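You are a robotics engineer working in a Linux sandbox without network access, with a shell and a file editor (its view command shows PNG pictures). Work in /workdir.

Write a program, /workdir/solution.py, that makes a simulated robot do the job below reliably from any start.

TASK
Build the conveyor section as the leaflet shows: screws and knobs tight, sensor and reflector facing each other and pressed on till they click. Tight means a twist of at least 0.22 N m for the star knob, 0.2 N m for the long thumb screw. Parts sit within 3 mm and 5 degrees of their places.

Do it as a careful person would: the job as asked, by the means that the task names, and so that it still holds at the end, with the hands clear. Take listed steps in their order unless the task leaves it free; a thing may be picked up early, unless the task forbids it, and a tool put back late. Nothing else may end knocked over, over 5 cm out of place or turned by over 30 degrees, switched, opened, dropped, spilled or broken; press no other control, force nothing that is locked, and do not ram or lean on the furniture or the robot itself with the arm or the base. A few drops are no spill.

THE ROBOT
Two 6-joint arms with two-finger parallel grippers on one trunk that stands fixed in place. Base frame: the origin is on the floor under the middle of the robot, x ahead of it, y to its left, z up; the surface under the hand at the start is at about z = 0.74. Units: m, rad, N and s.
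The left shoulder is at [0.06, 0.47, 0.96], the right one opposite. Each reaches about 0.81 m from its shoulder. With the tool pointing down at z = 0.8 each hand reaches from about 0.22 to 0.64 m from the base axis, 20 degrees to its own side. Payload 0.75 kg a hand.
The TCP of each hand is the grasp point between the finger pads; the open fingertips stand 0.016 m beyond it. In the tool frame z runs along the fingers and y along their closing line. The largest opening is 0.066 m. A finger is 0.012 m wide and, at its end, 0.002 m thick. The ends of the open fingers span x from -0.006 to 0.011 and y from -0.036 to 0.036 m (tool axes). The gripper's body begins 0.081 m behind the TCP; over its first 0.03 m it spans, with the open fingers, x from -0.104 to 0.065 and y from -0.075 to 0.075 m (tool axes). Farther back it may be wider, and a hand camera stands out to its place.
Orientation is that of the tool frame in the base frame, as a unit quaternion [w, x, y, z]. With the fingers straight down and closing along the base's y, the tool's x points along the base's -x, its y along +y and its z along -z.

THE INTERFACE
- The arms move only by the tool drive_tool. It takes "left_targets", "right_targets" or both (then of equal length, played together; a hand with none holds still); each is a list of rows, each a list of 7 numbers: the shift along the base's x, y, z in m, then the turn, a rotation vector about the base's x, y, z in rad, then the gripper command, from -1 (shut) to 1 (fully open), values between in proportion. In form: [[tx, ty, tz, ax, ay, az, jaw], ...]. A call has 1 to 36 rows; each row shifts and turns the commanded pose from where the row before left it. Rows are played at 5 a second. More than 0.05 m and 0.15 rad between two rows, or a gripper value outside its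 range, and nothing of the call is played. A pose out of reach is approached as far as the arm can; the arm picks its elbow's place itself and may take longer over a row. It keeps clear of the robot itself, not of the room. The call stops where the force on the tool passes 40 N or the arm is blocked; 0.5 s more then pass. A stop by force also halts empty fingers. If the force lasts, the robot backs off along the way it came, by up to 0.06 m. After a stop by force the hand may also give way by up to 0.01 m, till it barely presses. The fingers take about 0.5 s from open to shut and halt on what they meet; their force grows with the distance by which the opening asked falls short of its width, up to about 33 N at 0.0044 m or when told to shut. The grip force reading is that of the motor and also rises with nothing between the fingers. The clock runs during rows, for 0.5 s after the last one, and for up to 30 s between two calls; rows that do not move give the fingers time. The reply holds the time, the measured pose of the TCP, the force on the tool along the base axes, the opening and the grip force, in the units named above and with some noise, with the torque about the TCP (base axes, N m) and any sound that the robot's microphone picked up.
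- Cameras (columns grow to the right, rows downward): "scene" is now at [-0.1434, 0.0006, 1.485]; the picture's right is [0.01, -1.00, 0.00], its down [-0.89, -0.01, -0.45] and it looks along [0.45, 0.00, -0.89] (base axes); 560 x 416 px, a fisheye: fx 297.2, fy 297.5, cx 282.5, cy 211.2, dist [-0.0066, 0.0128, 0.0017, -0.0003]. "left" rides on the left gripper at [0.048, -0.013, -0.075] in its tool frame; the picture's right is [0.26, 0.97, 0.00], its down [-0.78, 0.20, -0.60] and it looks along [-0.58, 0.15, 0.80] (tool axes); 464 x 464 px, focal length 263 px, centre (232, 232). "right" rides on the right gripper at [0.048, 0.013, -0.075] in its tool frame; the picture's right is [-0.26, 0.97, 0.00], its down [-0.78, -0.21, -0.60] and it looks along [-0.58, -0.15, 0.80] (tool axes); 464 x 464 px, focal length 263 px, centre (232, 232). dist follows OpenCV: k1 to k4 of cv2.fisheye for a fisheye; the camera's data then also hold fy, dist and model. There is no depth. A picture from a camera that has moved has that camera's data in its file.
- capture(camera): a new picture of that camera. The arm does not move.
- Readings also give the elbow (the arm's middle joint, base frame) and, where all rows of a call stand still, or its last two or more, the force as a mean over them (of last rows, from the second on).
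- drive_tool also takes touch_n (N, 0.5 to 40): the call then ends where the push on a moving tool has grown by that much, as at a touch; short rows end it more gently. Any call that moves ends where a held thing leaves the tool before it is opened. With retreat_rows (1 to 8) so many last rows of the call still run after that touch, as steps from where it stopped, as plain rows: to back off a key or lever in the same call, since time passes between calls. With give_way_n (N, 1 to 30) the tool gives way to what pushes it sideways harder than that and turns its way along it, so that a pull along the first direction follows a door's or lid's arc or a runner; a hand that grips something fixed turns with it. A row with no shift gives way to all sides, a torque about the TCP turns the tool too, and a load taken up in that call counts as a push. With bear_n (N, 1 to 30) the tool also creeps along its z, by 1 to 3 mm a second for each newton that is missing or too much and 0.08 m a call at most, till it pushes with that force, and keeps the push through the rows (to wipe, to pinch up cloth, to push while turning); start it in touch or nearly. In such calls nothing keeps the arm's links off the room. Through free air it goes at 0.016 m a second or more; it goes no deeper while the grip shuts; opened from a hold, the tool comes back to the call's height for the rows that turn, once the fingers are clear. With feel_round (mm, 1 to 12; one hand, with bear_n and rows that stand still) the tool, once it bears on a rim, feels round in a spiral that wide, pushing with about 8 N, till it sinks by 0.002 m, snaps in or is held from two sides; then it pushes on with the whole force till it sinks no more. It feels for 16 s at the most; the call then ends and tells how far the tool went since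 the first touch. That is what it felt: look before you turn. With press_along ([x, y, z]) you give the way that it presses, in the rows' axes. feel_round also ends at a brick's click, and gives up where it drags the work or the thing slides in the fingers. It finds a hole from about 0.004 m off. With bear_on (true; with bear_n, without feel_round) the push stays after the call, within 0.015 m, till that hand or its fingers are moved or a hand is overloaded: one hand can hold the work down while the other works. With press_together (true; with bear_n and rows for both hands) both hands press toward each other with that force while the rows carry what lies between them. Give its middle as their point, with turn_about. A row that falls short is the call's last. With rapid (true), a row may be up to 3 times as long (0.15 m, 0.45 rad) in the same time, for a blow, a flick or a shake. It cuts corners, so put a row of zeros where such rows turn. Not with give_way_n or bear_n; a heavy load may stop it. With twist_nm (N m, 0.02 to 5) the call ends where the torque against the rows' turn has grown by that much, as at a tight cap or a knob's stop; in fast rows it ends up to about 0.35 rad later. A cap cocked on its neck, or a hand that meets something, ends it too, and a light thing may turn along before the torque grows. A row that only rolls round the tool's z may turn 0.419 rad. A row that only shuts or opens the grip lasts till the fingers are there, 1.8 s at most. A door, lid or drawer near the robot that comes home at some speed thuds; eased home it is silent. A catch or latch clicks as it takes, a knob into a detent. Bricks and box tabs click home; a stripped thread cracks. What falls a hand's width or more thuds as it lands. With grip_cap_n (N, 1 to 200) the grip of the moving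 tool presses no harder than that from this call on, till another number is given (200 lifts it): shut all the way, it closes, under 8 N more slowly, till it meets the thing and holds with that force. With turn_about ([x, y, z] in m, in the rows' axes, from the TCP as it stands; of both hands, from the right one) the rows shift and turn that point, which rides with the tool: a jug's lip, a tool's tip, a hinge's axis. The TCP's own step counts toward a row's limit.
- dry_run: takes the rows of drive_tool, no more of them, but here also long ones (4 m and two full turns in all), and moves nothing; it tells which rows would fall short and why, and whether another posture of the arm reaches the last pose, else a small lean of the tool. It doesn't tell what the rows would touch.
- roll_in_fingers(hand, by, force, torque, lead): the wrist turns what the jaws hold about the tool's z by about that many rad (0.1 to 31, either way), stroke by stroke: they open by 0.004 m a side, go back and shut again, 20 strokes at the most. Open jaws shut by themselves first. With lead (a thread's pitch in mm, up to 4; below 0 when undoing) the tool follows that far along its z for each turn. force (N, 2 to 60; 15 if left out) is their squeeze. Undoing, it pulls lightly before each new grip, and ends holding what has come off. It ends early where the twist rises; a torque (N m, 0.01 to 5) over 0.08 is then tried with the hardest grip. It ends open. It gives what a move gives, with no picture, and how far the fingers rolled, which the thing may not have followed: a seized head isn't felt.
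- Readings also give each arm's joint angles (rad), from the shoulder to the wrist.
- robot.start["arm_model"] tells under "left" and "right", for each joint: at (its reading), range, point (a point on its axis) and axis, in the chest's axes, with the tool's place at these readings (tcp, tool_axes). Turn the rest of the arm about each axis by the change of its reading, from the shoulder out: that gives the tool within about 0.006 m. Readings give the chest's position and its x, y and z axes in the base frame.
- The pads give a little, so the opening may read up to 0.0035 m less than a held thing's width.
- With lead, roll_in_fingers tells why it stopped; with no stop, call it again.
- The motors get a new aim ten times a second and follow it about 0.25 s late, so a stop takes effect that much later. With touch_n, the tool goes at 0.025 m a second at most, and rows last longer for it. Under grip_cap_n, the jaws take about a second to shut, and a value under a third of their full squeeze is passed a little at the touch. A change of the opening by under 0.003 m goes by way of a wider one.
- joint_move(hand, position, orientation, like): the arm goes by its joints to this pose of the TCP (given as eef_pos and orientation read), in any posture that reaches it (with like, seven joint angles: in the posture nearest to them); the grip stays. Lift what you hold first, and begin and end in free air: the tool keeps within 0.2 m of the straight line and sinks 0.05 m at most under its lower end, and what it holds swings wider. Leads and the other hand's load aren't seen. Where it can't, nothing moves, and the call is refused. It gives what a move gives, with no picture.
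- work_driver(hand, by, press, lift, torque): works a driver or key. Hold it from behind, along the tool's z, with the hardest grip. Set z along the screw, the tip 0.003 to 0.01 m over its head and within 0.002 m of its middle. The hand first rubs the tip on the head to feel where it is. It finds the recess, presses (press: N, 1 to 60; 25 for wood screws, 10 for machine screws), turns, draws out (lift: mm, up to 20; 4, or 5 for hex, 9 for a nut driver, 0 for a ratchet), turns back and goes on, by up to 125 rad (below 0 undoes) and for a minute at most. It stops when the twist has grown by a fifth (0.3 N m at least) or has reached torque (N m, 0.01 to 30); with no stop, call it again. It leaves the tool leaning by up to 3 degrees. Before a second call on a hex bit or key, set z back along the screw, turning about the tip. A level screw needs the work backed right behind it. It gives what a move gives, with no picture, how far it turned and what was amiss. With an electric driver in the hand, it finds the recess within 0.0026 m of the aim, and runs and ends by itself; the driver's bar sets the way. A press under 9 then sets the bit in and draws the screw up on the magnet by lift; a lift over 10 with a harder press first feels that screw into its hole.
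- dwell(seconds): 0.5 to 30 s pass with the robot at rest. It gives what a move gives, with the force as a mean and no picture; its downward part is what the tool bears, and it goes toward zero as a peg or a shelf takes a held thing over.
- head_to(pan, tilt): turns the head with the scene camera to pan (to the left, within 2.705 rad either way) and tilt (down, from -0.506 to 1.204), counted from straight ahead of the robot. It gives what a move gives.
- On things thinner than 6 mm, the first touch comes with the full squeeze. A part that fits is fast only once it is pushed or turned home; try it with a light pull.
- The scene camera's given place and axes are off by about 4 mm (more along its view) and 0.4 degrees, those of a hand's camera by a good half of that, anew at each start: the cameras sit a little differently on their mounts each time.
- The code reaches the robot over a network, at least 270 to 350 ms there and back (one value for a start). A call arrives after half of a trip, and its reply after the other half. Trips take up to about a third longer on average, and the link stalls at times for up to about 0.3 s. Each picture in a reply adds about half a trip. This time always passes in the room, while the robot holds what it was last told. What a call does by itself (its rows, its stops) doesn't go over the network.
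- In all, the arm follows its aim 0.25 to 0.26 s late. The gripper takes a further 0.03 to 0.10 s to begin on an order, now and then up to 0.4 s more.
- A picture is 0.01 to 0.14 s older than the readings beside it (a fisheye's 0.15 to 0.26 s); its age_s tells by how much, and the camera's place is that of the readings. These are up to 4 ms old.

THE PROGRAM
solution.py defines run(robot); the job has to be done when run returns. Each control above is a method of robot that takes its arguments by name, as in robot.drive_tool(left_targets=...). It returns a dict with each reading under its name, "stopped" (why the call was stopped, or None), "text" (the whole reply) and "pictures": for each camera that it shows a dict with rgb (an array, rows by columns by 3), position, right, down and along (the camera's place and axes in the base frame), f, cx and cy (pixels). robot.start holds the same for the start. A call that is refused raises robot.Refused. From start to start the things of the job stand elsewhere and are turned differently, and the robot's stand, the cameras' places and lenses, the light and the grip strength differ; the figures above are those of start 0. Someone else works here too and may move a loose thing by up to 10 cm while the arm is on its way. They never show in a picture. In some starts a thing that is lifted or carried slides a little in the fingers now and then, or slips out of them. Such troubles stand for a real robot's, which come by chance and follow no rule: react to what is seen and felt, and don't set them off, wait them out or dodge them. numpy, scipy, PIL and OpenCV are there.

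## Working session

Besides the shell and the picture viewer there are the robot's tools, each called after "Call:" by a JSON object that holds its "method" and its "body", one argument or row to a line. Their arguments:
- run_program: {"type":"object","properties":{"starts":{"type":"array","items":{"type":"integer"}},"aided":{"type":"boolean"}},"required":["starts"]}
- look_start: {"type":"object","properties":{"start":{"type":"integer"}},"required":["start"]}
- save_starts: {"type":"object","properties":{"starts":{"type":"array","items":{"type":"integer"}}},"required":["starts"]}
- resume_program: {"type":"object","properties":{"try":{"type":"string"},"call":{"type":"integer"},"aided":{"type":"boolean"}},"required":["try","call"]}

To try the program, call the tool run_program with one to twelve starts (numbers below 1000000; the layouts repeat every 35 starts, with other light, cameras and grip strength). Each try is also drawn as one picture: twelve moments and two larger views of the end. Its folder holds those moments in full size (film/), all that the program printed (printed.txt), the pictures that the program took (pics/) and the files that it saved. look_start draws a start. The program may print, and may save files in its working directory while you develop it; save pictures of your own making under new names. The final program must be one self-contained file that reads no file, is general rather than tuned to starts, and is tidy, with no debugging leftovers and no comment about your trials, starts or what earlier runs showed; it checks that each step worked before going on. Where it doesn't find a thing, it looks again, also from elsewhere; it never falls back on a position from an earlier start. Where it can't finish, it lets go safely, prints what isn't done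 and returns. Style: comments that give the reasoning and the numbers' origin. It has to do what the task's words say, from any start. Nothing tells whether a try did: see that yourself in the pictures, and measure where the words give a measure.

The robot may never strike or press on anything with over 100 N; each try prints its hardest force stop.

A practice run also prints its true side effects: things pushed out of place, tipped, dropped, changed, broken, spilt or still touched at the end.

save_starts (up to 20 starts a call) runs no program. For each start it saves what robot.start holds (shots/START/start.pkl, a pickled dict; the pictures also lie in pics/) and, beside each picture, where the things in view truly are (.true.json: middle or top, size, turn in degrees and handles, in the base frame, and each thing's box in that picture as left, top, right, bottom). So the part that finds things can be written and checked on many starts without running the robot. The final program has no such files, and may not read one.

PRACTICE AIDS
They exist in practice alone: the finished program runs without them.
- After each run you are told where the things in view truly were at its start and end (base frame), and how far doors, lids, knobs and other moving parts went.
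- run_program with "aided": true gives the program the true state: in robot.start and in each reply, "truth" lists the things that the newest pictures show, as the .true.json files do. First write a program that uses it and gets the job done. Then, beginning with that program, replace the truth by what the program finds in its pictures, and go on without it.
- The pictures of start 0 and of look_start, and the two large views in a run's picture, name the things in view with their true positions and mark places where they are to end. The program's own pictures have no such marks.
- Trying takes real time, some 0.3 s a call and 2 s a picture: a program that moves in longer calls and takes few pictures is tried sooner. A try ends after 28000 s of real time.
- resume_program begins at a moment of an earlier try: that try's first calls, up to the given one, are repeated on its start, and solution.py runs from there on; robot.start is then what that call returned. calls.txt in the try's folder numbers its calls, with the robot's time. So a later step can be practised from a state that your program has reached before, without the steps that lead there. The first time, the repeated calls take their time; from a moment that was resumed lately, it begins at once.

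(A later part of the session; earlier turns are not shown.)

```bash
cd /workdir; awk '/fitting the end stop/{f=1} /starting the far thumb/{f=0} f' runs/041_start1059/log.txt | grep -v "merit\|guess\|stock\|slid?" | cut -c1-130
```

```text
== checkpoint 260 fitting the end stop t=528
 538.0 p83 end stop right score 0.78 n 261 [ 0.7 -0.1  0.1 -0.1 -0.2 -0. ]
plan end stop right 0.36 6 24
 543.3 p84 end stop right score 0.83 n 189 [ 0.   0.  -0.1 -0.1  0.  -0.1]
  grip 11.3 of 12.0 [ 0.7  0.  -0.  -0.  -0.2  0.1]
 550.3 p85 held end stop right score 0.76 n 127 [0.2 1.4 0.2 0.1 0.4 0. ]
 555.5 p86 held end stop right score 0.71 n 129 [-1.4 -0.4  0.2 -0.5  0.1 -0. ]
 555.5 p87 frame right score 0.78 n 51 [ 0.  -0.2 -0.2 -0.2 -0.   0.1]
  align [-0.5 -0.7 -7.2 -0.2 -0.1  0.3] lean 6
 558.9 p88 held end stop right score 0.69 n 129 [-1.3 -0.3  0.2 -0.5  0.1 -0. ]
 558.9 p89 frame right score 0.76 n 48 [-0.1 -0.3 -0.3 -0.1 -0.   0. ]
  align [ 0.3 -0.4 -5.8  0.  -0.1  0. ] lean 6
   peck 0 [0. 0.] [ 0.5  0.1 -0.1  0.3 -0.4  0.2]
 573.8 p90 frame right score 0.68 n 565 [ 0.2  0.5 -0.1 -0.  -0.1  0.1]
 573.8 p91 seated end stop right score 0.74 n 223 [ 1.2 -0.5 -0.3 -0.4  0.   0.1]
  stop off 1.4
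== checkpoint 284 fitting the far thumb screw t=574
 576.0 p92 frame right score 0.68 n 570 [-0.1  0.1 -0.4  0.  -0.  -0. ]
 576.0 p93 seated end stop right score 0.74 n 219 [ 0.   0.  -0.4 -0.4  0.  -0. ]
  stop off 1.4
 580.8 p94 thumb screw right score 0.67 n 154 [ 1.9  0.2 -0.4  0.5  0.3 -0.5]
plan thumb screw right 3.78 -58 37
 586.6 p95 thumb screw right score 0.67 n 151 [-0.6  0.7  0.7  1.1  0.5 -0.2]
  grip 24.2 of 25.0 [ 1.3  0.3  0.5  0.2 -0.2 -0. ]
 594.2 p96 held thumb screw right score 0.81 n 113 [-1.3  0.6  0.7  0.3 -0.2  0.7]
 602.3 p97 held thumb screw right score 0.76 n 114 [ 1.2  0.7 -1.4 -0.3 -1.5  0.7]
 602.3 p98 frame right score 0.64 n 315 [ 0.6  0.5  1.2 -0.   0.1 -0.1]
  align [  0.2   2.1 -13.4   1.    1.2  -0.4] lean 59
 605.8 p99 held thumb screw right score 0.73 n 114 [-0. -0. -0. -0.  0. -0.]
 605.8 p100 frame right score 0.66 n 291 [ 0.2  0.2  0.7  0.   0.1 -0.1]
  align [  0.1   2.5 -10.4   0.4  -0.3   0. ] lean 59
   peck 0 [0. 0.] [ 1.4 -0.   7.   0.5  0.4 -0.4]
 612.5 p101 held thumb screw right score 0.72 n 114 [-0.  0.  0. -0.  0. -0.]
   peck 1 [ 0.   -1.25] [ 0.8 -1.6  7.1  0.6  0.2 -0.2]
 618.9 p102 held thumb screw right score 0.75 n 113 [-0.1 -0.1 -0.  -0.1  0.2 -0.1]
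   peck 2 [0.   1.25] [-0.4  2.4  6.9  0.4  0.2  0. ]
 625.2 p103 held thumb screw right score 0.75 n 113 [-0.2 -0.3  0.  -0.2  0.3 -0.2]
   peck 3 [-1.25  0.  ] [-2.3  0.8  7.   0.5  0.2 -0. ]
 631.9 p104 held thumb screw right score 0.75 n 112 [ 0.1  0.   0.   0.1 -0.2  0.1]
   peck 4 [1.25 0.  ] [ 2.   0.8  7.3  0.6 -0.2  0.1]
 638.5 p105 held thumb screw right score 0.76 n 112 [ 0.1 -0.1  0.   0.  -0.1  0.1]
   peck 5 [-1.25 -1.25] [-0.5 -1.6  7.1  0.5 -0.1 -0.2]
 642.8 p106 held thumb screw right score 0.74 n 112 [ 0.1  0.   0.   0.1 -0.2  0.1]
 649.4 p107 held thumb screw right score 0.76 n 112 [ 0.1 -0.   0.   0.  -0.1  0.1]
 649.4 p108 frame right score 0.66 n 308 [ 0.1  0.1  0.2 -0.   0.1 -0.1]
  align [  0.6   1.5 -14.8   0.2  -0.1   0.2] lean 59
 652.5 p109 held thumb screw right score 0.74 n 112 [ 0.1  0.   0.   0.1 -0.2  0.1]
 652.5 p110 frame right score 0.68 n 294 [ 0.1  0.2  0.3  0.   0.1 -0. ]
  align [ -0.6   0.9 -12.    0.2   0.1   0.1] lean 59
   peck 0 [0. 0.] [ 1.2  0.6  7.5  0.5 -0.4 -0. ]
 659.1 p111 held thumb screw right score 0.75 n 112 [ 0.1 -0.   0.   0.  -0.2  0.1]
   peck 1 [-0.75 -1.25] [-0.8 -0.4  7.2  0.7  0.1  0.2]
 665.5 p112 held thumb screw right score 0.76 n 112 [ 0.1 -0.1  0.   0.  -0.1  0. ]
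   peck 2 [0.75 1.25] [1.7 3.3 7.3 0.5 0.2 0.1]
 672.0 p113 held thumb screw right score 0.75 n 112 [ 0.1 -0.1  0.   0.  -0.1  0. ]
   peck 3 [ 1.25 -0.75] [1.4 1.7 7.3 0.5 0.  0.5]
 678.1 p114 held thumb screw right score 0.76 n 112 [ 0.1 -0.1  0.  -0.  -0.1  0. ]
   peck 4 [-1.25  0.75] [-2.8  1.5  7.2  0.4  0.4  0.3]
 684.4 p115 held thumb screw right score 0.77 n 112 [ 0.1 -0.1  0.  -0.  -0.1  0. ]
   peck 5 [-2.  -0.5] [-1.9  0.8  7.1  0.6  0.2 -0.1]
 690.9 p116 held thumb screw right score 0.76 n 112 [ 0.1 -0.2  0.  -0.  -0.1  0. ]
   peck 6 [2.  0.5] [ 4.4  0.8  7.3  0.5  0.2 -0.4]
 697.4 p117 held thumb screw right score 0.75 n 112 [ 0.  -0.1  0.  -0.  -0.   0. ]
TROUBLE fitting the far thumb screw the thumb screw would not go into its place 
   tug 5.1 5.5 [ 0.8  0.2 -4.3]
 718.4 p118 held thumb screw right score 0.83 n 110 [ 0.6  0.   1.4 -0.5  0.  -0.5]
  set down [ 1.8  1.8  0.8  1.  -0.   0.2]
== checkpoint 393 fitting the far thumb screw t=728
 734.3 p119 frame right score 0.70 n 563 [ 0.2 -0.3 -0.4  0.  -0.1  0.1]
 734.3 p120 seated end stop right score 0.79 n 217 [ 1.8  7.9 -0.2 -0.3  0.1  7.5]
  stop off 12.5
TROUBLE fitting the far thumb screw the end stop lies 12.5 mm off its holes 
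== checkpoint 400 fitting the end stop t=742
 743.4 p121 end stop right score 0.77 n 224 [-0.1  0.  -0.1 -0.2  0.   0.1]
plan end stop right 0.19 -6 24
 748.8 p122 end stop right score 0.68 n 199 [-0.7  0.  -0.1 -0.2 -0.1 -0. ]
  grip 11.3 of 12.0 [-1.1  0.7 -0.5 -0.1  0.4 -0. ]
 759.3 p123 held end stop right score 0.59 n 151 [-0.5  0.1  0.1 -0.2 -0.1 -0.1]
 761.8 p124 held end stop right score 0.64 n 151 [-0.5  0.2  0.1 -0.3 -0.  -0.1]
 761.8 p125 frame right score 0.89 n 21 [-0.1  0.1 -0.  -0.   0.   0. ]
  align [-0.9  1.  -6.7  0.2 -0.2 -0.4] lean 6
 765.1 p126 held end stop right score 0.63 n 151 [-0.5  0.2  0.1 -0.3 -0.  -0.1]
 765.1 p127 frame right score 0.87 n 22 [-0.1  0.  -0.  -0.   0.   0. ]
  align [ 1.5 -0.  -5.4  0.1 -0.1 -0.2] lean 6
   peck 0 [0. 0.] [ 1.3  0.9 -0.9  0.3 -0.3  0.1]
   peck 1 [0. 0.] [-0.6  0.2 -1.   0.2 -0.  -0.1]
   peck 2 [0. 0.] [ 0.1  1.  -0.9  0.   0.1  0.2]
   peck 3 [0. 0.] [-0.  -0.2 -0.8 -0.1 -0.1  0. ]
 787.8 p128 frame right score 0.69 n 546 [-0.3  0.1 -0.1  0.  -0.1  0. ]
 787.8 p129 seated end stop right score 0.73 n 224 [ 2.6  0.5 -0.1 -0.4  0.1  0.1]
  stop off 2.7
  nudge [ 0.2  1.1 -0.2  0.2  0.1  0.1] [-2.6 -0.5  0.  -0.  -0.  -0.1]
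   peck 0 [0. 0.] [ 0.6  1.5 -1.3  0.4 -0.4 -0.1]
   peck 1 [0. 0.] [ 1.6 -0.8 -1.3  0.4 -0.2 -0.1]
   peck 2 [0. 0.] [-2.3  1.7 -1.5  0.2 -0.4  0.1]
   peck 3 [0. 0.] [ 1.2 -1.7 -1.4  0.3 -0.1 -0.2]
   peck 4 [0. 0.] [ 0.   0.3 -1.2  0.2 -0.2  0.1]
 823.0 p130 frame right score 0.69 n 570 [-0.   0.  -0.3  0.  -0.1  0. ]
 823.0 p131 seated end stop right score 0.73 n 224 [ 0.9 -1.4 -0.4 -0.4 -0.   0. ]
  stop off 1.7
  nudge [ 0.6  0.1 -0.6 -0.1  0.1 -0. ] [-0.9  1.4  0.  -0.  -0.  -0. ]
   peck 0 [0. 0.] [-0.1 -0.8 -0.1  0.3 -0.2 -0.2]
   peck 1 [0. 0.] [ 0.2  1.  -0.4  0.3 -0.2  0.1]
   peck 2 [0. 0.] [ 0.3  0.6 -0.4  0.2 -0.2  0.1]
 849.3 p132 frame right score 0.69 n 573 [ 0.5  0.1 -0.2  0.  -0.1 -0. ]
 849.3 p133 seated end stop right score 0.75 n 224 [ 0.9  1.4 -0.3 -0.4 -0.   0.1]
  stop off 1.7
== checkpoint 463 fitting the far thumb screw t=849
 851.4 p134 frame right score 0.70 n 563 [-0.3 -0.2 -0.3 -0.  -0.1 -0. ]
 851.4 p135 seated end stop right score 0.76 n 221 [-0.  -0.  -0.2 -0.4  0.   0. ]
  stop off 1.7
 856.2 p136 thumb screw right score 0.70 n 153 [ 3.1 -0.8 -0.4 -0.8 -0.4  0.4]
plan thumb screw right 3.80 -58 37
 862.2 p137 thumb screw right score 0.65 n 149 [-0.8 -0.1  0.1  1.2  0.5 -0.3]
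  grip 24.5 of 25.0 [ 1.2  0.6  0.8 -0.2 -0.2 -0. ]
 872.1 p138 held thumb screw right score 0.76 n 114 [-1.6  0.9  0.7  0.2 -0.3  0.8]
 880.2 p139 held thumb screw right score 0.75 n 116 [ 1.2  0.8 -1.9 -0.1 -1.4  0.6]
 880.2 p140 frame right score 0.70 n 301 [-0.1  0.1  0.1 -0.   0.1 -0.1]
  align [  2.2   1.3 -13.9   1.2   0.8  -0.5] lean 59
 883.4 p141 held thumb screw right score 0.73 n 116 [-0.   0.1 -0.   0.  -0.   0. ]
 883.4 p142 frame right score 0.67 n 298 [ 0.2  0.2  0.4 -0.   0.1 -0.1]
  align [ -1.3   0.7 -12.7  -0.1   0.1   0.1] lean 59
   peck 0 [0. 0.] [ 1.2 -0.2  0.7  0.2  0.2 -0.2]
  down [ 0.1  0.2 -0.9  0.2  0.  -0.1] [-5.2 -4.   4.5]
  drawn [-0.88 -1.42  0.  ] [ 0.6  0.7 -0.9  0.4 -0.   0.2]
```

```bash
cd /workdir; cat src/p1_math.py src/p5_robot.py
```

```text
import math
from collections import namedtuple
from functools import cached_property, lru_cache
from itertools import product, takewhile

import cv2
import numpy as np
from scipy.spatial.transform import Rotation

MM = 0.001
DEG = math.pi / 180
TABLE = 0.74  # height of the bench, from the robot's description
EX, EY, EZ = np.eye(3)


# ---------------------------------------------------------------- geometry
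# Poses are 4 x 4 matrices in the base frame unless their name says otherwise.

def rot(vector):
    if np.ndim(vector) > 1:
        return Rotation.from_rotvec(vector).as_matrix()
    return cv2.Rodrigues(np.asarray(vector, float))[0]


def rotvec(matrix):
    return Rotation.from_matrix(matrix).as_rotvec()


def pose(R=np.eye(3), p=(0, 0, 0)):
    T = np.eye(4)
    T[:3, :3], T[:3, 3] = R, p
    return T


def flat(x, y, yaw=0.0, z=TABLE):
    return pose(rot(EZ * yaw), (x, y, z))


def at(x=0, y=0, z=0, R=np.eye(3)):
    """A pose given in millimetres."""
    return pose(R, np.array([x, y, z]) * MM)


def inv(T):
    return pose(T[:3, :3].T, -T[:3, :3].T @ T[:3, 3])


def carry(T, points):
    return np.asarray(points) @ T[:3, :3].T + T[:3, 3]


def shifted(T, step):
    return pose(T[:3, :3], T[:3, 3] + step)


def raised(T, height):
    return shifted(T, EZ * height)


def at_height(T, z):
    return raised(T, z - T[2, 3])


def spins(T, axis, degrees):
    """T turned about one of its own axes by each of these angles."""
    return [T @ pose(rot(axis * d * DEG)) for d in degrees]


def swivelled(T, point, turn):
    """T turned about a point by a rotation vector."""
    return pose(rot(turn), point) @ shifted(T, -point)


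def nudged(T, d):
    """T shifted by d[:3] and turned about its own origin by d[3:], both in base axes."""
    return pose(rot(d[3:]) @ T[:3, :3], T[:3, 3] + d[:3])


def gap(A, B):
    """The nudge that takes B to A."""
    return np.r_[A[:3, 3] - B[:3, 3], rotvec(A[:3, :3] @ B[:3, :3].T)]


def norm(v):
    return float(np.linalg.norm(v))


def unit(v):
    v = np.asarray(v, float)
    return v / np.maximum(np.linalg.norm(v, axis=-1, keepdims=True), 1e-12)


def heading(T):
    return math.atan2(T[1, 0], T[0, 0])


def wrap(angle):
    return (angle + math.pi) % (2 * math.pi) - math.pi


def angle_between(a, b):
    return math.acos(np.clip(unit(a) @ unit(b), -1, 1))


# ---------------------------------------------------------------- arm kinematics
# Link lengths and joint ranges are those of robot.start["arm_model"]. Joint angles
# here are six, and all count the same way round on both arms.

SIGN = {"left": 1, "right": -1}
UPPER_ARM, ELBOW_OFFSET, FOREARM, HAND = 0.3, 0.0595, 0.3, 0.1997
JOINT_LOW = np.array([-3.05, -1.81, 0.04, -3.05, -1.83, -3.05])
JOINT_HIGH = np.array([3.05, 1.22, 3.10, 3.05, 2.19, 3.05])
DOWN = np.diag([-1.0, 1.0, -1.0])


def forward(shoulder, q):
    """The tool's pose at joint angles q, and its Jacobian."""
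    links = ((2, (0, 0, 0)), (1, (ELBOW_OFFSET, 0, UPPER_ARM)), (1, (0, 0, FOREARM)),
             (2, (0, 0, 0)), (1, (0, 0, 0)), (2, (0, 0, HAND)))
    R, p, points, axes = np.eye(3), shoulder, [], []
    for angle, (axis, link) in zip(q, links):
        points.append(p)
        axes.append(R[:, axis])
        c, s = math.cos(angle), math.sin(angle)
        R = R @ ([[c, -s, 0], [s, c, 0], [0, 0, 1]] if axis == 2 else [[c, 0, s], [0, 1, 0], [-s, 0, c]])
        p = p + R @ link
    return pose(R, p), np.vstack([np.cross(axes, p - np.array(points)).T, np.transpose(axes)])


def inverse(shoulder, T):
    """Joint angles for a tool pose with the elbow up; past its reach the arm is left nearly straight."""
    w = T[:3, 3] - HAND * T[:3, 2] - shoulder
    upper, offset = math.hypot(ELBOW_OFFSET, UPPER_ARM), math.atan2(ELBOW_OFFSET, UPPER_ARM)
    bend = math.acos(np.clip((w @ w - upper ** 2 - FOREARM ** 2) / (2 * upper * FOREARM), -1, 0.998))
    swing = math.atan2(w[1], w[0])
    pitch = (math.atan2(math.hypot(w[0], w[1]), w[2]) - offset
             - math.atan2(FOREARM * math.sin(bend), upper + FOREARM * math.cos(bend)))
    W = (rot(EZ * swing) @ rot(EY * (pitch + bend + offset))).T @ T[:3, :3]
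    return np.array([swing, pitch, bend + offset, math.atan2(W[1, 2], W[0, 2]),
                     math.acos(np.clip(W[2, 2], -1, 1)), math.atan2(W[2, 1], -W[2, 0])])


# ---------------------------------------------------------------- the arms

OPEN = 0.066
PLANAR = [0, 1, 5]  # the parts of a nudge that keep a thing flat on the table
UNEXPLAINED = np.linalg.inv(spread(0.4, (0.25, 0.25, 0.1)))  # what is left of a frame sighting after calibration


class Trouble(Exception):
    """A step has failed; its caller tries again or reports it."""


def finger_lines(width):
    """The straight edges of both fingers in the tool frame, fitted to hand-camera pictures at six openings."""
    s = Shape(3)
    for m in (-1, 1):
        y = width / MM / 2 + 0.12
        s.path((8.3, m * y, 15.9), (-1.9, m * y, 15.9), (-25.3, m * (y + 6.4), -50))
        s.path((8.3, m * (y + 1), 15.9), (15.25, m * (y + 17.5), -20))
    return s


def finger_solids(width):
    """Corner points (tool frame) of each finger's wedge and of the block that carries it."""
    wedge = [(8.3, 0, 15.9), (-1.9, 0, 15.9), (8.3, 1, 15.9), (-30, 7.7, -63), (21, 31, -50), (21, 5, -50), (-30, 40, -63)]
    block = [(x, y, z) for y in (6, 48) for x, z in ((20, -41), (28, -47), (33, -54), (33, -60), (20, -66), (-12, -70))]
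    return [(np.array(corners) * MM + (0, width / 2, 0)) * (1, m, 1) for m in (-1, 1) for corners in (wedge, block)]


class Arm:
    """One arm. Its joints read a few degrees off, sag and stick; this class takes and gives true poses."""

    def __init__(self, rig, side):
        self.rig, self.side = rig, side
        self.offset = np.zeros(6)  # true joint angles less their readings
        m = SIGN[side]
        self.told_shoulder = np.array([0.06, 0.47 * m, 0.96])
        self.shoulder = self.told_shoulder.copy()  # where it must be for the true joint angles to fit
        self.told_mount = at(47.7, -12.67 * m, -75.25, rot(EZ * (90 - 14.866 * m) * DEG) @ rot(EX * -36.664 * DEG))
        self.mount = self.told_mount  # the camera's true pose in the tool frame
        self.mount_score = 0.4
        self.aim = self.told_joints()  # the joint angles that the commanded pose stands for
        self.jaw = 1.0
        self.thing = None  # the part that it holds
        self.held = self.gripped = None  # that part's pose in the tool frame: as last seen, and as first gripped
        self.origin = None  # where it was taken from
        self.grip_width = 0.0
        self.keenness = 0.6  # the score that a true fit reaches with this camera in this light
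        self.trim = np.zeros((6, 2))  # per joint: corrections to the modelled sag and friction
        self.trim_spread = np.tile(np.diag([4e-3, 2e-3]) ** 2, (6, 1, 1))

    # -- what is read

    def reading(self, name):
        return np.array(self.rig.last[f"{self.side}_{name}"], float)

    def told_joints(self):
        """Joint readings, sharpened with the TCP reading, which has one more decimal."""
        m = -SIGN[self.side]
        q = self.reading("joint angles")[[0, 1, 3, 4, 5, 6]] * (m, 1, 1, m, 1, m)
        T, J = forward(self.told_shoulder, q)
        w, x, y, z = self.reading("orientation")
        told = pose(Rotation.from_quat([x, y, z, w]).as_matrix(), self.reading("eef_pos"))
        scale = np.repeat([1 / 5e-5, 1 / 6e-4], 3)
        A = np.vstack([J * scale[:, None], np.eye(6) / 4e-4])
        return q + np.linalg.lstsq(A, np.r_[gap(told, T) * scale, np.zeros(6)], rcond=None)[0]

    def joints(self):
        return self.told_joints() + self.offset

    def tool(self):
        return forward(self.shoulder, self.joints())[0]

    def stretch(self, T):
        """Distance from shoulder to wrist; the straight arm has 0.606 m."""
        return norm(T[:3, 3] - HAND * T[:3, 2] - self.shoulder)

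    def azimuth(self, point):
        return math.atan2(point[1] - self.shoulder[1], point[0] - self.shoulder[0])

    def width(self):
        return float(self.reading("gripper_width"))

    def look(self):
        view = View(self.rig.call("capture", camera=self.side)["pictures"][self.side])
        view.told_joints = inverse(self.told_shoulder, view.T @ inv(self.told_mount))
        view.side, view.width = self.side, self.width()
        self.place_view(view)
        for solid in finger_solids(view.width):
            corners = view.pixels(carry(view.tool, solid)).clip(-2000, 2500)
            cv2.fillConvexPoly(view.blind, cv2.convexHull(corners.astype(np.int32)), 1)
        view.blind = cv2.dilate(view.blind, np.ones((7, 7), np.uint8))
        return view

    def place_view(self, view):
        view.tool = forward(self.shoulder, view.told_joints + self.offset)[0]
        view.T = view.tool @ self.mount

    def find_mount(self, view):
        """Finds how the camera sits on the hand from where the fingers appear in its picture."""
        lines, blind = finger_lines(view.width), view.blind
        view.blind, view.T = np.zeros_like(blind), self.told_mount
        grid = np.arange(-8.25, 8.3, 0.75) * MM  # it sits up to 6 mm from its given place
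        slides = np.array([(x, y, z) for x in grid for y in grid for z in grid[::2]])
        scores = view.agreement(lines.points + slides[:, None], lines.tangents)
        eye = self.told_mount[:3, 3]
        lines.points = lines.points - eye  # so that the fit turns about the camera
        for _ in range(5):
            slide = slides[np.argmax(scores)]
            scores[np.linalg.norm(slides - slide, axis=1) < 2.5 * MM] = -1
            found = fit(view, lines, pose(p=eye + slide), spread(2.5, 0.2), pose(p=eye), (5, 3, 2, 1.5, 1.0, 1.0))
            if found.score > self.mount_score:
                self.mount, self.mount_score = inv(found.T @ pose(p=-eye)) @ self.told_mount, found.score
        say("   mount", self.side, "%.2f" % self.mount_score, mmdeg(gap(self.mount, self.told_mount)))
        view.blind = blind
        self.place_view(view)

    # -- moving

    def lag(self, q, way):
        """How far the aim must lie beyond q for the joints to get there going this way (-1 to 1 each).
        Sag and friction are from slow to-and-fro moves at three reaches."""
        T = forward(self.shoulder, q)[0]
        out = norm((T[:3, 3] - 0.12 * T[:3, 2] - self.shoulder)[:2])
        sag = np.array([0, -0.041 * out, -0.0085, 0, 0, 0])
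        friction = np.array([0.002 + 0.007 * out, 0.029 * out, 0.0085, 0.0015, 0.001, 0.0035])
        return sag + self.trim[:, 0] + way * (friction + self.trim[:, 1])

    def aim_for(self, q, way):
        """The joint angles to command for true angles q. An aim past a joint's range would stop every move."""
        return np.clip(q - self.offset + self.lag(q, way), JOINT_LOW + 0.01, JOINT_HIGH - 0.01)

    def learn_lag(self, before, way):
        """A Kalman step on the trims from where the joints came to rest in free air."""
        q = self.told_joints()
        way = np.where(np.abs(q - before) > 0.002, np.where(np.abs(way) == 1, way, np.sign(q - before)), way)
        surprise = self.aim - q - self.lag(q + self.offset, way)
        self.trim_spread += np.diag([0.7e-3, 0.2e-3]) ** 2
        for j in np.flatnonzero(np.abs(way) == 1):
            h = np.array([1, way[j]])
            gain = self.trim_spread[j] @ h / (h @ self.trim_spread[j] @ h + 0.003 ** 2)
            self.trim[j] += gain * np.clip(surprise[j], -0.02, 0.02)
            self.trim_spread[j] -= np.outer(gain, h @ self.trim_spread[j])

    def reset_aim(self):
        """Takes the load off the arm and makes the commanded pose known again, by a joint move to where it is."""
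        q = self.joints()
        aim = self.aim_for(q, 0)
        T = forward(self.told_shoulder, aim)[0]
        x, y, z, w = Rotation.from_matrix(T[:3, :3]).as_quat()
        m = -SIGN[self.side]
        try:
            self.rig.call("joint_move", hand=self.side, position=T[:3, 3].tolist(), orientation=[w, x, y, z],
                          like=np.insert(aim * (m, 1, 1, m, 1, m), 2, 0).tolist())
            self.aim = aim
        except Trouble:  # close to the robot's own body only rows are allowed
            self.follow([q], free=False)

    def rows(self, path):
        """Rows that lead through these true joint angles, with sag and friction allowed for."""
        rows, last, way = [], self.joints(), np.zeros(6)
        for q in path:
            # A joint that need not move is aimed at the middle of its friction, where it stays put.
            moving = np.abs(q - last) > 0.0012
            way = np.where(moving, np.sign(q - last), way)
            last = np.where(moving, q, last)
            aim = self.aim_for(q, way)
            step = gap(forward(self.told_shoulder, aim)[0], forward(self.told_shoulder, self.aim)[0])
            count = math.ceil(max(norm(step[:3]) / 0.049, norm(step[3:]) / 0.147, 1))
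            rows += [[*(step / count).tolist(), self.jaw]] * count
            self.aim = aim
        return rows, way

    def play(self, rows, **options):
        """Plays rows and tells why they were stopped, if they were."""
        for k in range(0, len(rows), 36):
            reply = self.rig.call("drive_tool", **{self.side + "_targets": rows[k:k + 36]}, **options)
            stopped = reply["stopped"] or ("out of reach" if "out of reach" in reply["text"] else None)
            if stopped:
                self.aim = self.told_joints()
                if self.thing and "left the tool" in stopped:
                    raise Trouble(f"the {self.thing.name} slipped out of the fingers")
                return stopped
        return None

    def follow(self, path, free=True, **options):
        before = self.told_joints()
        rows, way = self.rows(path)
        stopped = self.play(rows, **options)
        if free and not stopped:
            self.learn_lag(before, way)
        return stopped

    def line(self, start, goal, speed):
        """Joint angles along a straight line of the tool, easing in and out."""
        d = gap(goal, start)
        count = math.ceil(max(norm(d[:3]) / (speed * 0.2), norm(d[3:]) / 0.1, 1))
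        return [inverse(self.shoulder, nudged(start, d * s)) for s in ease(count)]

    def move(self, goal, speed=0.12, **options):
        return self.follow(self.line(self.tool(), goal, speed), **options)

    def settle(self, goal, within=0.8 * MM, tries=4):
        """Corrects a short way until the TCP reads close to the goal."""
        for _ in range(tries):
            error = gap(goal, self.tool())
            if norm(error[:3]) < within and norm(error[3:]) < 0.5 * DEG:
                break
            self.move(goal)

    def route(self, goal, step):
        """Tool poses from here to the goal along a straight line of the joints (so within their ranges), at an
        evenly changing height. Every second one is the end of a row."""
        start = self.tool()
        a, b = (inverse(self.shoulder, T) for T in (start, goal))
        shares = np.r_[0, ease(math.ceil(max(norm(gap(goal, start)[:3]) / step, np.abs(b - a).max() / 0.125, 1)))]
        shares = np.interp(np.arange(0, len(shares) - 0.9, 0.5), np.arange(len(shares)), shares)
        poses = [forward(self.shoulder, a + (b - a) * s)[0] for s in shares]
        return [at_height(T, start[2, 3] * (1 - s) + goal[2, 3] * s) for T, s in zip(poses, shares)]

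    def set_jaws(self, width):
        """The opening that the fingers take during the next rows."""
        self.jaw = float(np.clip(2 * width / OPEN - 1, -1, 1))

    def grip(self, width):
        self.set_jaws(width)
        self.play([[0] * 6 + [self.jaw]])
        return self.width()

    def holds(self):
        """A grip that has gone slack is given a moment, to see whether the fingers close on the part again."""
        if self.thing and self.reading("finger_force") < 8:
            self.rig.call("dwell", seconds=1.0)
        return self.thing is not None and self.width() > self.grip_width - 0.005

    def roll(self, to, step=0.42, **options):
        """Turns the last joint alone to this angle."""
        turn = self.aim_for(np.r_[self.joints()[:5], to], 0)[5] - self.aim[5]
        count = max(1, math.ceil(abs(turn) / step))
        axis = forward(self.told_shoulder, self.aim)[0][:3, 2]
        self.aim = self.aim + np.eye(6)[5] * turn
        return self.play([[0, 0, 0, *(axis * turn / count).tolist(), self.jaw]] * count, rapid=step > 0.147, **options)

    def twist(self):
        """The torque against a forward roll, less the wrist's own friction (it reads 0.07 N m when turning freely)."""
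        return float(-self.reading("ft_torque") @ self.tool()[:3, 2]) - 0.07

    def bear_round(self, wanted):
        """Rolls on in small steps until the wanted twist is borne, and gives the highest twist. Sliding fingers
        bite best where a knob's lobes spread them, which comes round every 0.63 rad, but they also walk off sideways."""
        self.reset_aim()
        start, gripped, highest = self.joints()[5], self.tool(), 0.0
        for turn in np.arange(0.03, 0.7, 0.035):
            self.roll(start + turn, 0.12)
            highest = max(highest, self.twist())
            say("     bear %.3f %.2f" % (self.joints()[5] - start, self.twist()), mmdeg(gap(self.tool(), gripped))[:2])
            if highest >= wanted or norm(gap(self.tool(), gripped)[:2]) > 3 * MM:
                break
        return highest

    def tug(self):
        """A light pull upward; tells whether the held part comes along. One that is fast gives by 2 mm at most."""
        self.reset_aim()
        low = self.tool()
        for up in (3, 5.5, 8):  # in steps, so that a loose screw stays in its hole
            self.follow([inverse(self.shoulder, raised(low, up * MM))] * 2, free=False)
            if comes := gap(self.tool(), low)[2] > 3.3 * MM:
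                break
        say("   tug %.1f" % (gap(self.tool(), low)[2] / MM), up, self.reading("wrist_force"))
        self.reset_aim()
        return comes


def ease(count):
    """Shares of a move at the end of each row: full rows in the middle, shorter ones at both ends."""
    steps = np.ones(count) if count < 3 else np.r_[0.5, np.ones(count - 1), 0.4, 0.1]
    return np.cumsum(steps) / steps.sum()


class Rig:
    """Both arms, and a least-squares estimate of their errors from all sightings of the frame.
    Each arm has nine unknowns (six joint offsets and its shoulder's place); the frame has three
    for each spell in which it stood still."""

    def __init__(self, robot):
        self.robot, self.last = robot, robot.start
        self.arms = {side: Arm(self, side) for side in SIGN}
        self.spells, self.sightings = [], []
        self.doubt = None
        self.heard = ""  # all sounds since this was last cleared

    def call(self, name, **arguments):
        try:
            reply = getattr(self.robot, name)(**arguments)
        except self.robot.Refused as refusal:
            raise Trouble(f"a move was refused ({refusal})") from None
        self.last = {**self.last, **reply}
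        self.heard += f" {reply.get('heard') or ''}"
        return reply

    @property
    def frame(self):
        return self.spells[-1]["pose"]

    def frame_moved(self, shift, turn, to=None):
        """Begins a new spell: the frame is now within these deviations of the given pose, or of its last."""
        self.spells.append(dict(pose=self.frame if to is None else to, expected=to,
                                weight=np.diag(np.array([shift, shift, turn]) ** -2)))
        self.solve()

    def effects(self, arm, told_joints, spell):
        """The camera's pose, and how the unknowns nudge the frame as seen by it against its estimate."""
        tool, J = forward(arm.shoulder, told_joints + arm.offset)
        lever = np.eye(6)
        lever[:3, 3:] = np.cross(np.eye(3), self.spells[spell]["pose"][:3, 3] - tool[:3, 3]).T
        H, k = np.zeros((6, 18 + 3 * len(self.spells))), 9 * (arm.side == "right")
        H[:, k:k + 9] = np.c_[lever @ J, np.eye(6, 3)]
        H[PLANAR, 18 + 3 * spell + np.arange(3)] = -1
        return tool @ arm.mount, H

    def frame_prior(self, view):
        H = self.effects(self.arms[view.side], view.told_joints, len(self.spells) - 1)[1]
        return np.linalg.inv(H @ self.doubt @ H.T + UNEXPLAINED)

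    def absorb(self, view, found):
        weight = found.sureness @ np.linalg.inv(np.eye(6) + UNEXPLAINED @ found.sureness)
        self.sightings.append((self.arms[view.side], view.told_joints, len(self.spells) - 1,
                               inv(view.T) @ found.T, weight))
        self.solve()
        self.arms[view.side].place_view(view)

    def solve(self):
        unknowns = np.eye(18 + 3 * len(self.spells))
        for _ in range(4):
            terms = []  # (residual, its derivative by the unknowns, weight)
            for k, arm in zip((0, 9), self.arms.values()):
                # Seen in practice: the wrist joints read off by degrees, the others by under one,
                # and in front of the shoulder the TCP still lies within a few millimetres of its reading.
                terms.append((arm.offset, unknowns[k:k + 6], np.diag((np.array([1, 0.6, 0.7, 3, 3, 3]) * DEG) ** -2)))
                ahead = pose(DOWN, (0.45, arm.told_shoulder[1], 0.8))
                T, J = forward(arm.shoulder, inverse(arm.told_shoulder, ahead) + arm.offset)
                terms.append((gap(T, ahead)[:3], np.c_[J[:3], np.eye(3)] @ unknowns[k:k + 9], np.eye(3) / 0.005 ** 2))
            for k, spell in enumerate(self.spells):
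                H, expected = unknowns[18 + 3 * k:21 + 3 * k], spell["expected"]
                if expected is None:
                    H, expected = H - unknowns[15 + 3 * k:18 + 3 * k], self.spells[k - 1]["pose"]
                terms.append((gap(spell["pose"], expected)[PLANAR], H, spell["weight"]))
            for arm, told_joints, k, seen, weight in self.sightings:
                camera, H = self.effects(arm, told_joints, k)
                terms.append((gap(camera @ seen, self.spells[k]["pose"]), H, weight))
            self.doubt = np.linalg.inv(sum(H.T @ W @ H for _, H, W in terms))
            step = -self.doubt @ sum(H.T @ W @ r for r, H, W in terms)
            for k, arm in zip((0, 9), self.arms.values()):
                arm.offset, arm.shoulder = arm.offset + step[k:k + 6], arm.shoulder + step[k + 6:k + 9]
            for spell, (x, y, turn) in zip(self.spells, step[18:].reshape(-1, 3)):
                spell["pose"] = nudged(spell["pose"], np.array([x, y, 0, 0, 0, turn]))
            if np.abs(step).max() < 2e-4:
                break
```

```bash
cd /workdir; awk '/fitting the light sensor/{f=1} f' runs/041_start1056/log.txt | grep -v "merit\|guess\|stock\|slid?" | cut -c1-130 | head -50; for r in runs/041_* runs/038_*; do echo $r $(grep -h "^plan\|^shift" $r/log.txt | awk '{c=($1=="plan")?$(NF-2):$(NF-1); if (c>5) printf "%s:%s%s:%s ", $1,$2,$3,c}'); done
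```

```text
== checkpoint 923 fitting the light sensor t=1898
1912.7 p196 light sensor right score 0.66 n 146 [ 0.3  1.8  0.1  0.   0.  -1.4]
plan light sensor right 4.63 18 33
1918.1 p197 light sensor right score 0.77 n 167 [-0.4  0.4  0.2 -0.   0.3  0.2]
  grip 19.0 of 21.0 [-1.6 -0.4 -0.6  0.1  0.3 -0. ]
1925.5 p198 held light sensor right score 0.63 n 70 [ 0.  -0.8  0.1  0.   0.1  0.2]
TROUBLE fitting the light sensor the light sensor cannot be brought there as it now sits in the fingers 
   tug 4.5 5.5 [ 0.4  0.3 -3.3]
1935.6 p199 held light sensor right score 0.59 n 70 [ 0.  -0.8  0.1  0.   0.1  0.1]
  set down [ 0.6 -0.6 -0.4 -0.2  0.1 -0. ]
== checkpoint 950 fitting the light sensor t=1944
1947.2 p200 light sensor right score 0.68 n 146 [ 1.   0.6  0.   0.   0.  -0.6]
plan light sensor right 4.63 18 33
1952.7 p201 light sensor right score 0.76 n 167 [-0.4  0.4  0.1 -0.   0.2  0.8]
  grip 18.9 of 21.0 [-0.6 -0.5 -0.2 -0.1  0.1  0.2]
1960.0 p202 held light sensor right score 0.77 n 70 [ 0.1 -1.1  0.2 -0.2  0.   0.1]
1968.8 p203 held light sensor right score 0.86 n 70 [ 0.   1.   0.1 -0.1  0.  -0.2]
1968.8 p204 frame right score 0.60 n 23 [-0.5 -0.4 -0.2  0.   0.1  0. ]
  align [  3.    2.5 -12.8   1.   -0.4   0.2] lean 18
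1971.7 p205 held light sensor right score 0.83 n 70 [ 0.1  0.9  0.2 -0.2  0.  -0.2]
1971.7 p206 frame right score 0.74 n 25 [-0.6 -0.4 -0.2  0.   0.1  0. ]
  align [ -0.1   2.1 -15.4   0.3  -0.2  -0.1] lean 18
   peck 0 [0. 0.] [-0.6  0.9 10.7  0.3  0.  -0.1]
   peck 1 [ 0.25 -0.25] [ 3.7 -0.7 10.6  0.6 -0.3 -0.3]
   peck 2 [ 0.25 -0.25] [-2.1  0.7 10.7  0.3 -0.  -0.1]
   peck 3 [ 0.25 -0.25] [ 4.4 -1.  10.7  0.5 -0.2 -0.2]
   peck 4 [ 0.25 -0.25] [-0.7  0.5 10.9  0.4 -0.2 -0.2]
   peck 5 [ 0.5 -0.5] [-0.9 -1.5  9.1  0.1  0.   0. ]
  down [ 0.  -0.2 -0.3 -0.   0.1 -0.1] [0.1 1.3 4.9]
1995.5 p207 frame right score 0.67 n 35 [-1.  -1.  -0.1  0.   0.1  0.1]
1995.5 p208 seated light sensor right score 0.71 n 177 [-0.8 -1.9  0.2 -0.7  0.2  2.1]
  eye ['snap'] 2.1
runs/041_start1054
runs/041_start1055 plan:thumbscrew:5.32 plan:thumbscrew:5.11
runs/041_start1056
runs/041_start1059 plan:reflectorleft:5.29
runs/041_start1060
runs/041_start1061
runs/041_start1062 plan:rollerleft:5.81
runs/041_start1063
runs/041_start1070
runs/041_start1081
runs/041_start1086
runs/041_start1092 shift:endstop:6.44 shift:endstop:6.43 plan:thumbscrew:12.19 plan:thumbscrew:12.06 plan:thumbscrew:11.47 plan:thumbscrew:10.96 plan:thumbscrew:12.57
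runs/038_start1044 plan:thumbscrew:5.62
runs/038_start1045
runs/038_start1046
runs/038_start1047 plan:thumbscrew:5.80 plan:thumbscrew:5.76 plan:thumbscrew:5.50
runs/038_start1048
runs/038_start1049
runs/038_start1050 plan:thumbscrew:5.06 plan:reflectorright:5.66
runs/038_start1051
runs/038_start1052
runs/038_start1053
runs/038_start1057 shift:endstop:5.93 plan:thumbscrew:7.20 plan:thumbscrew:7.26
runs/038_start1058
```

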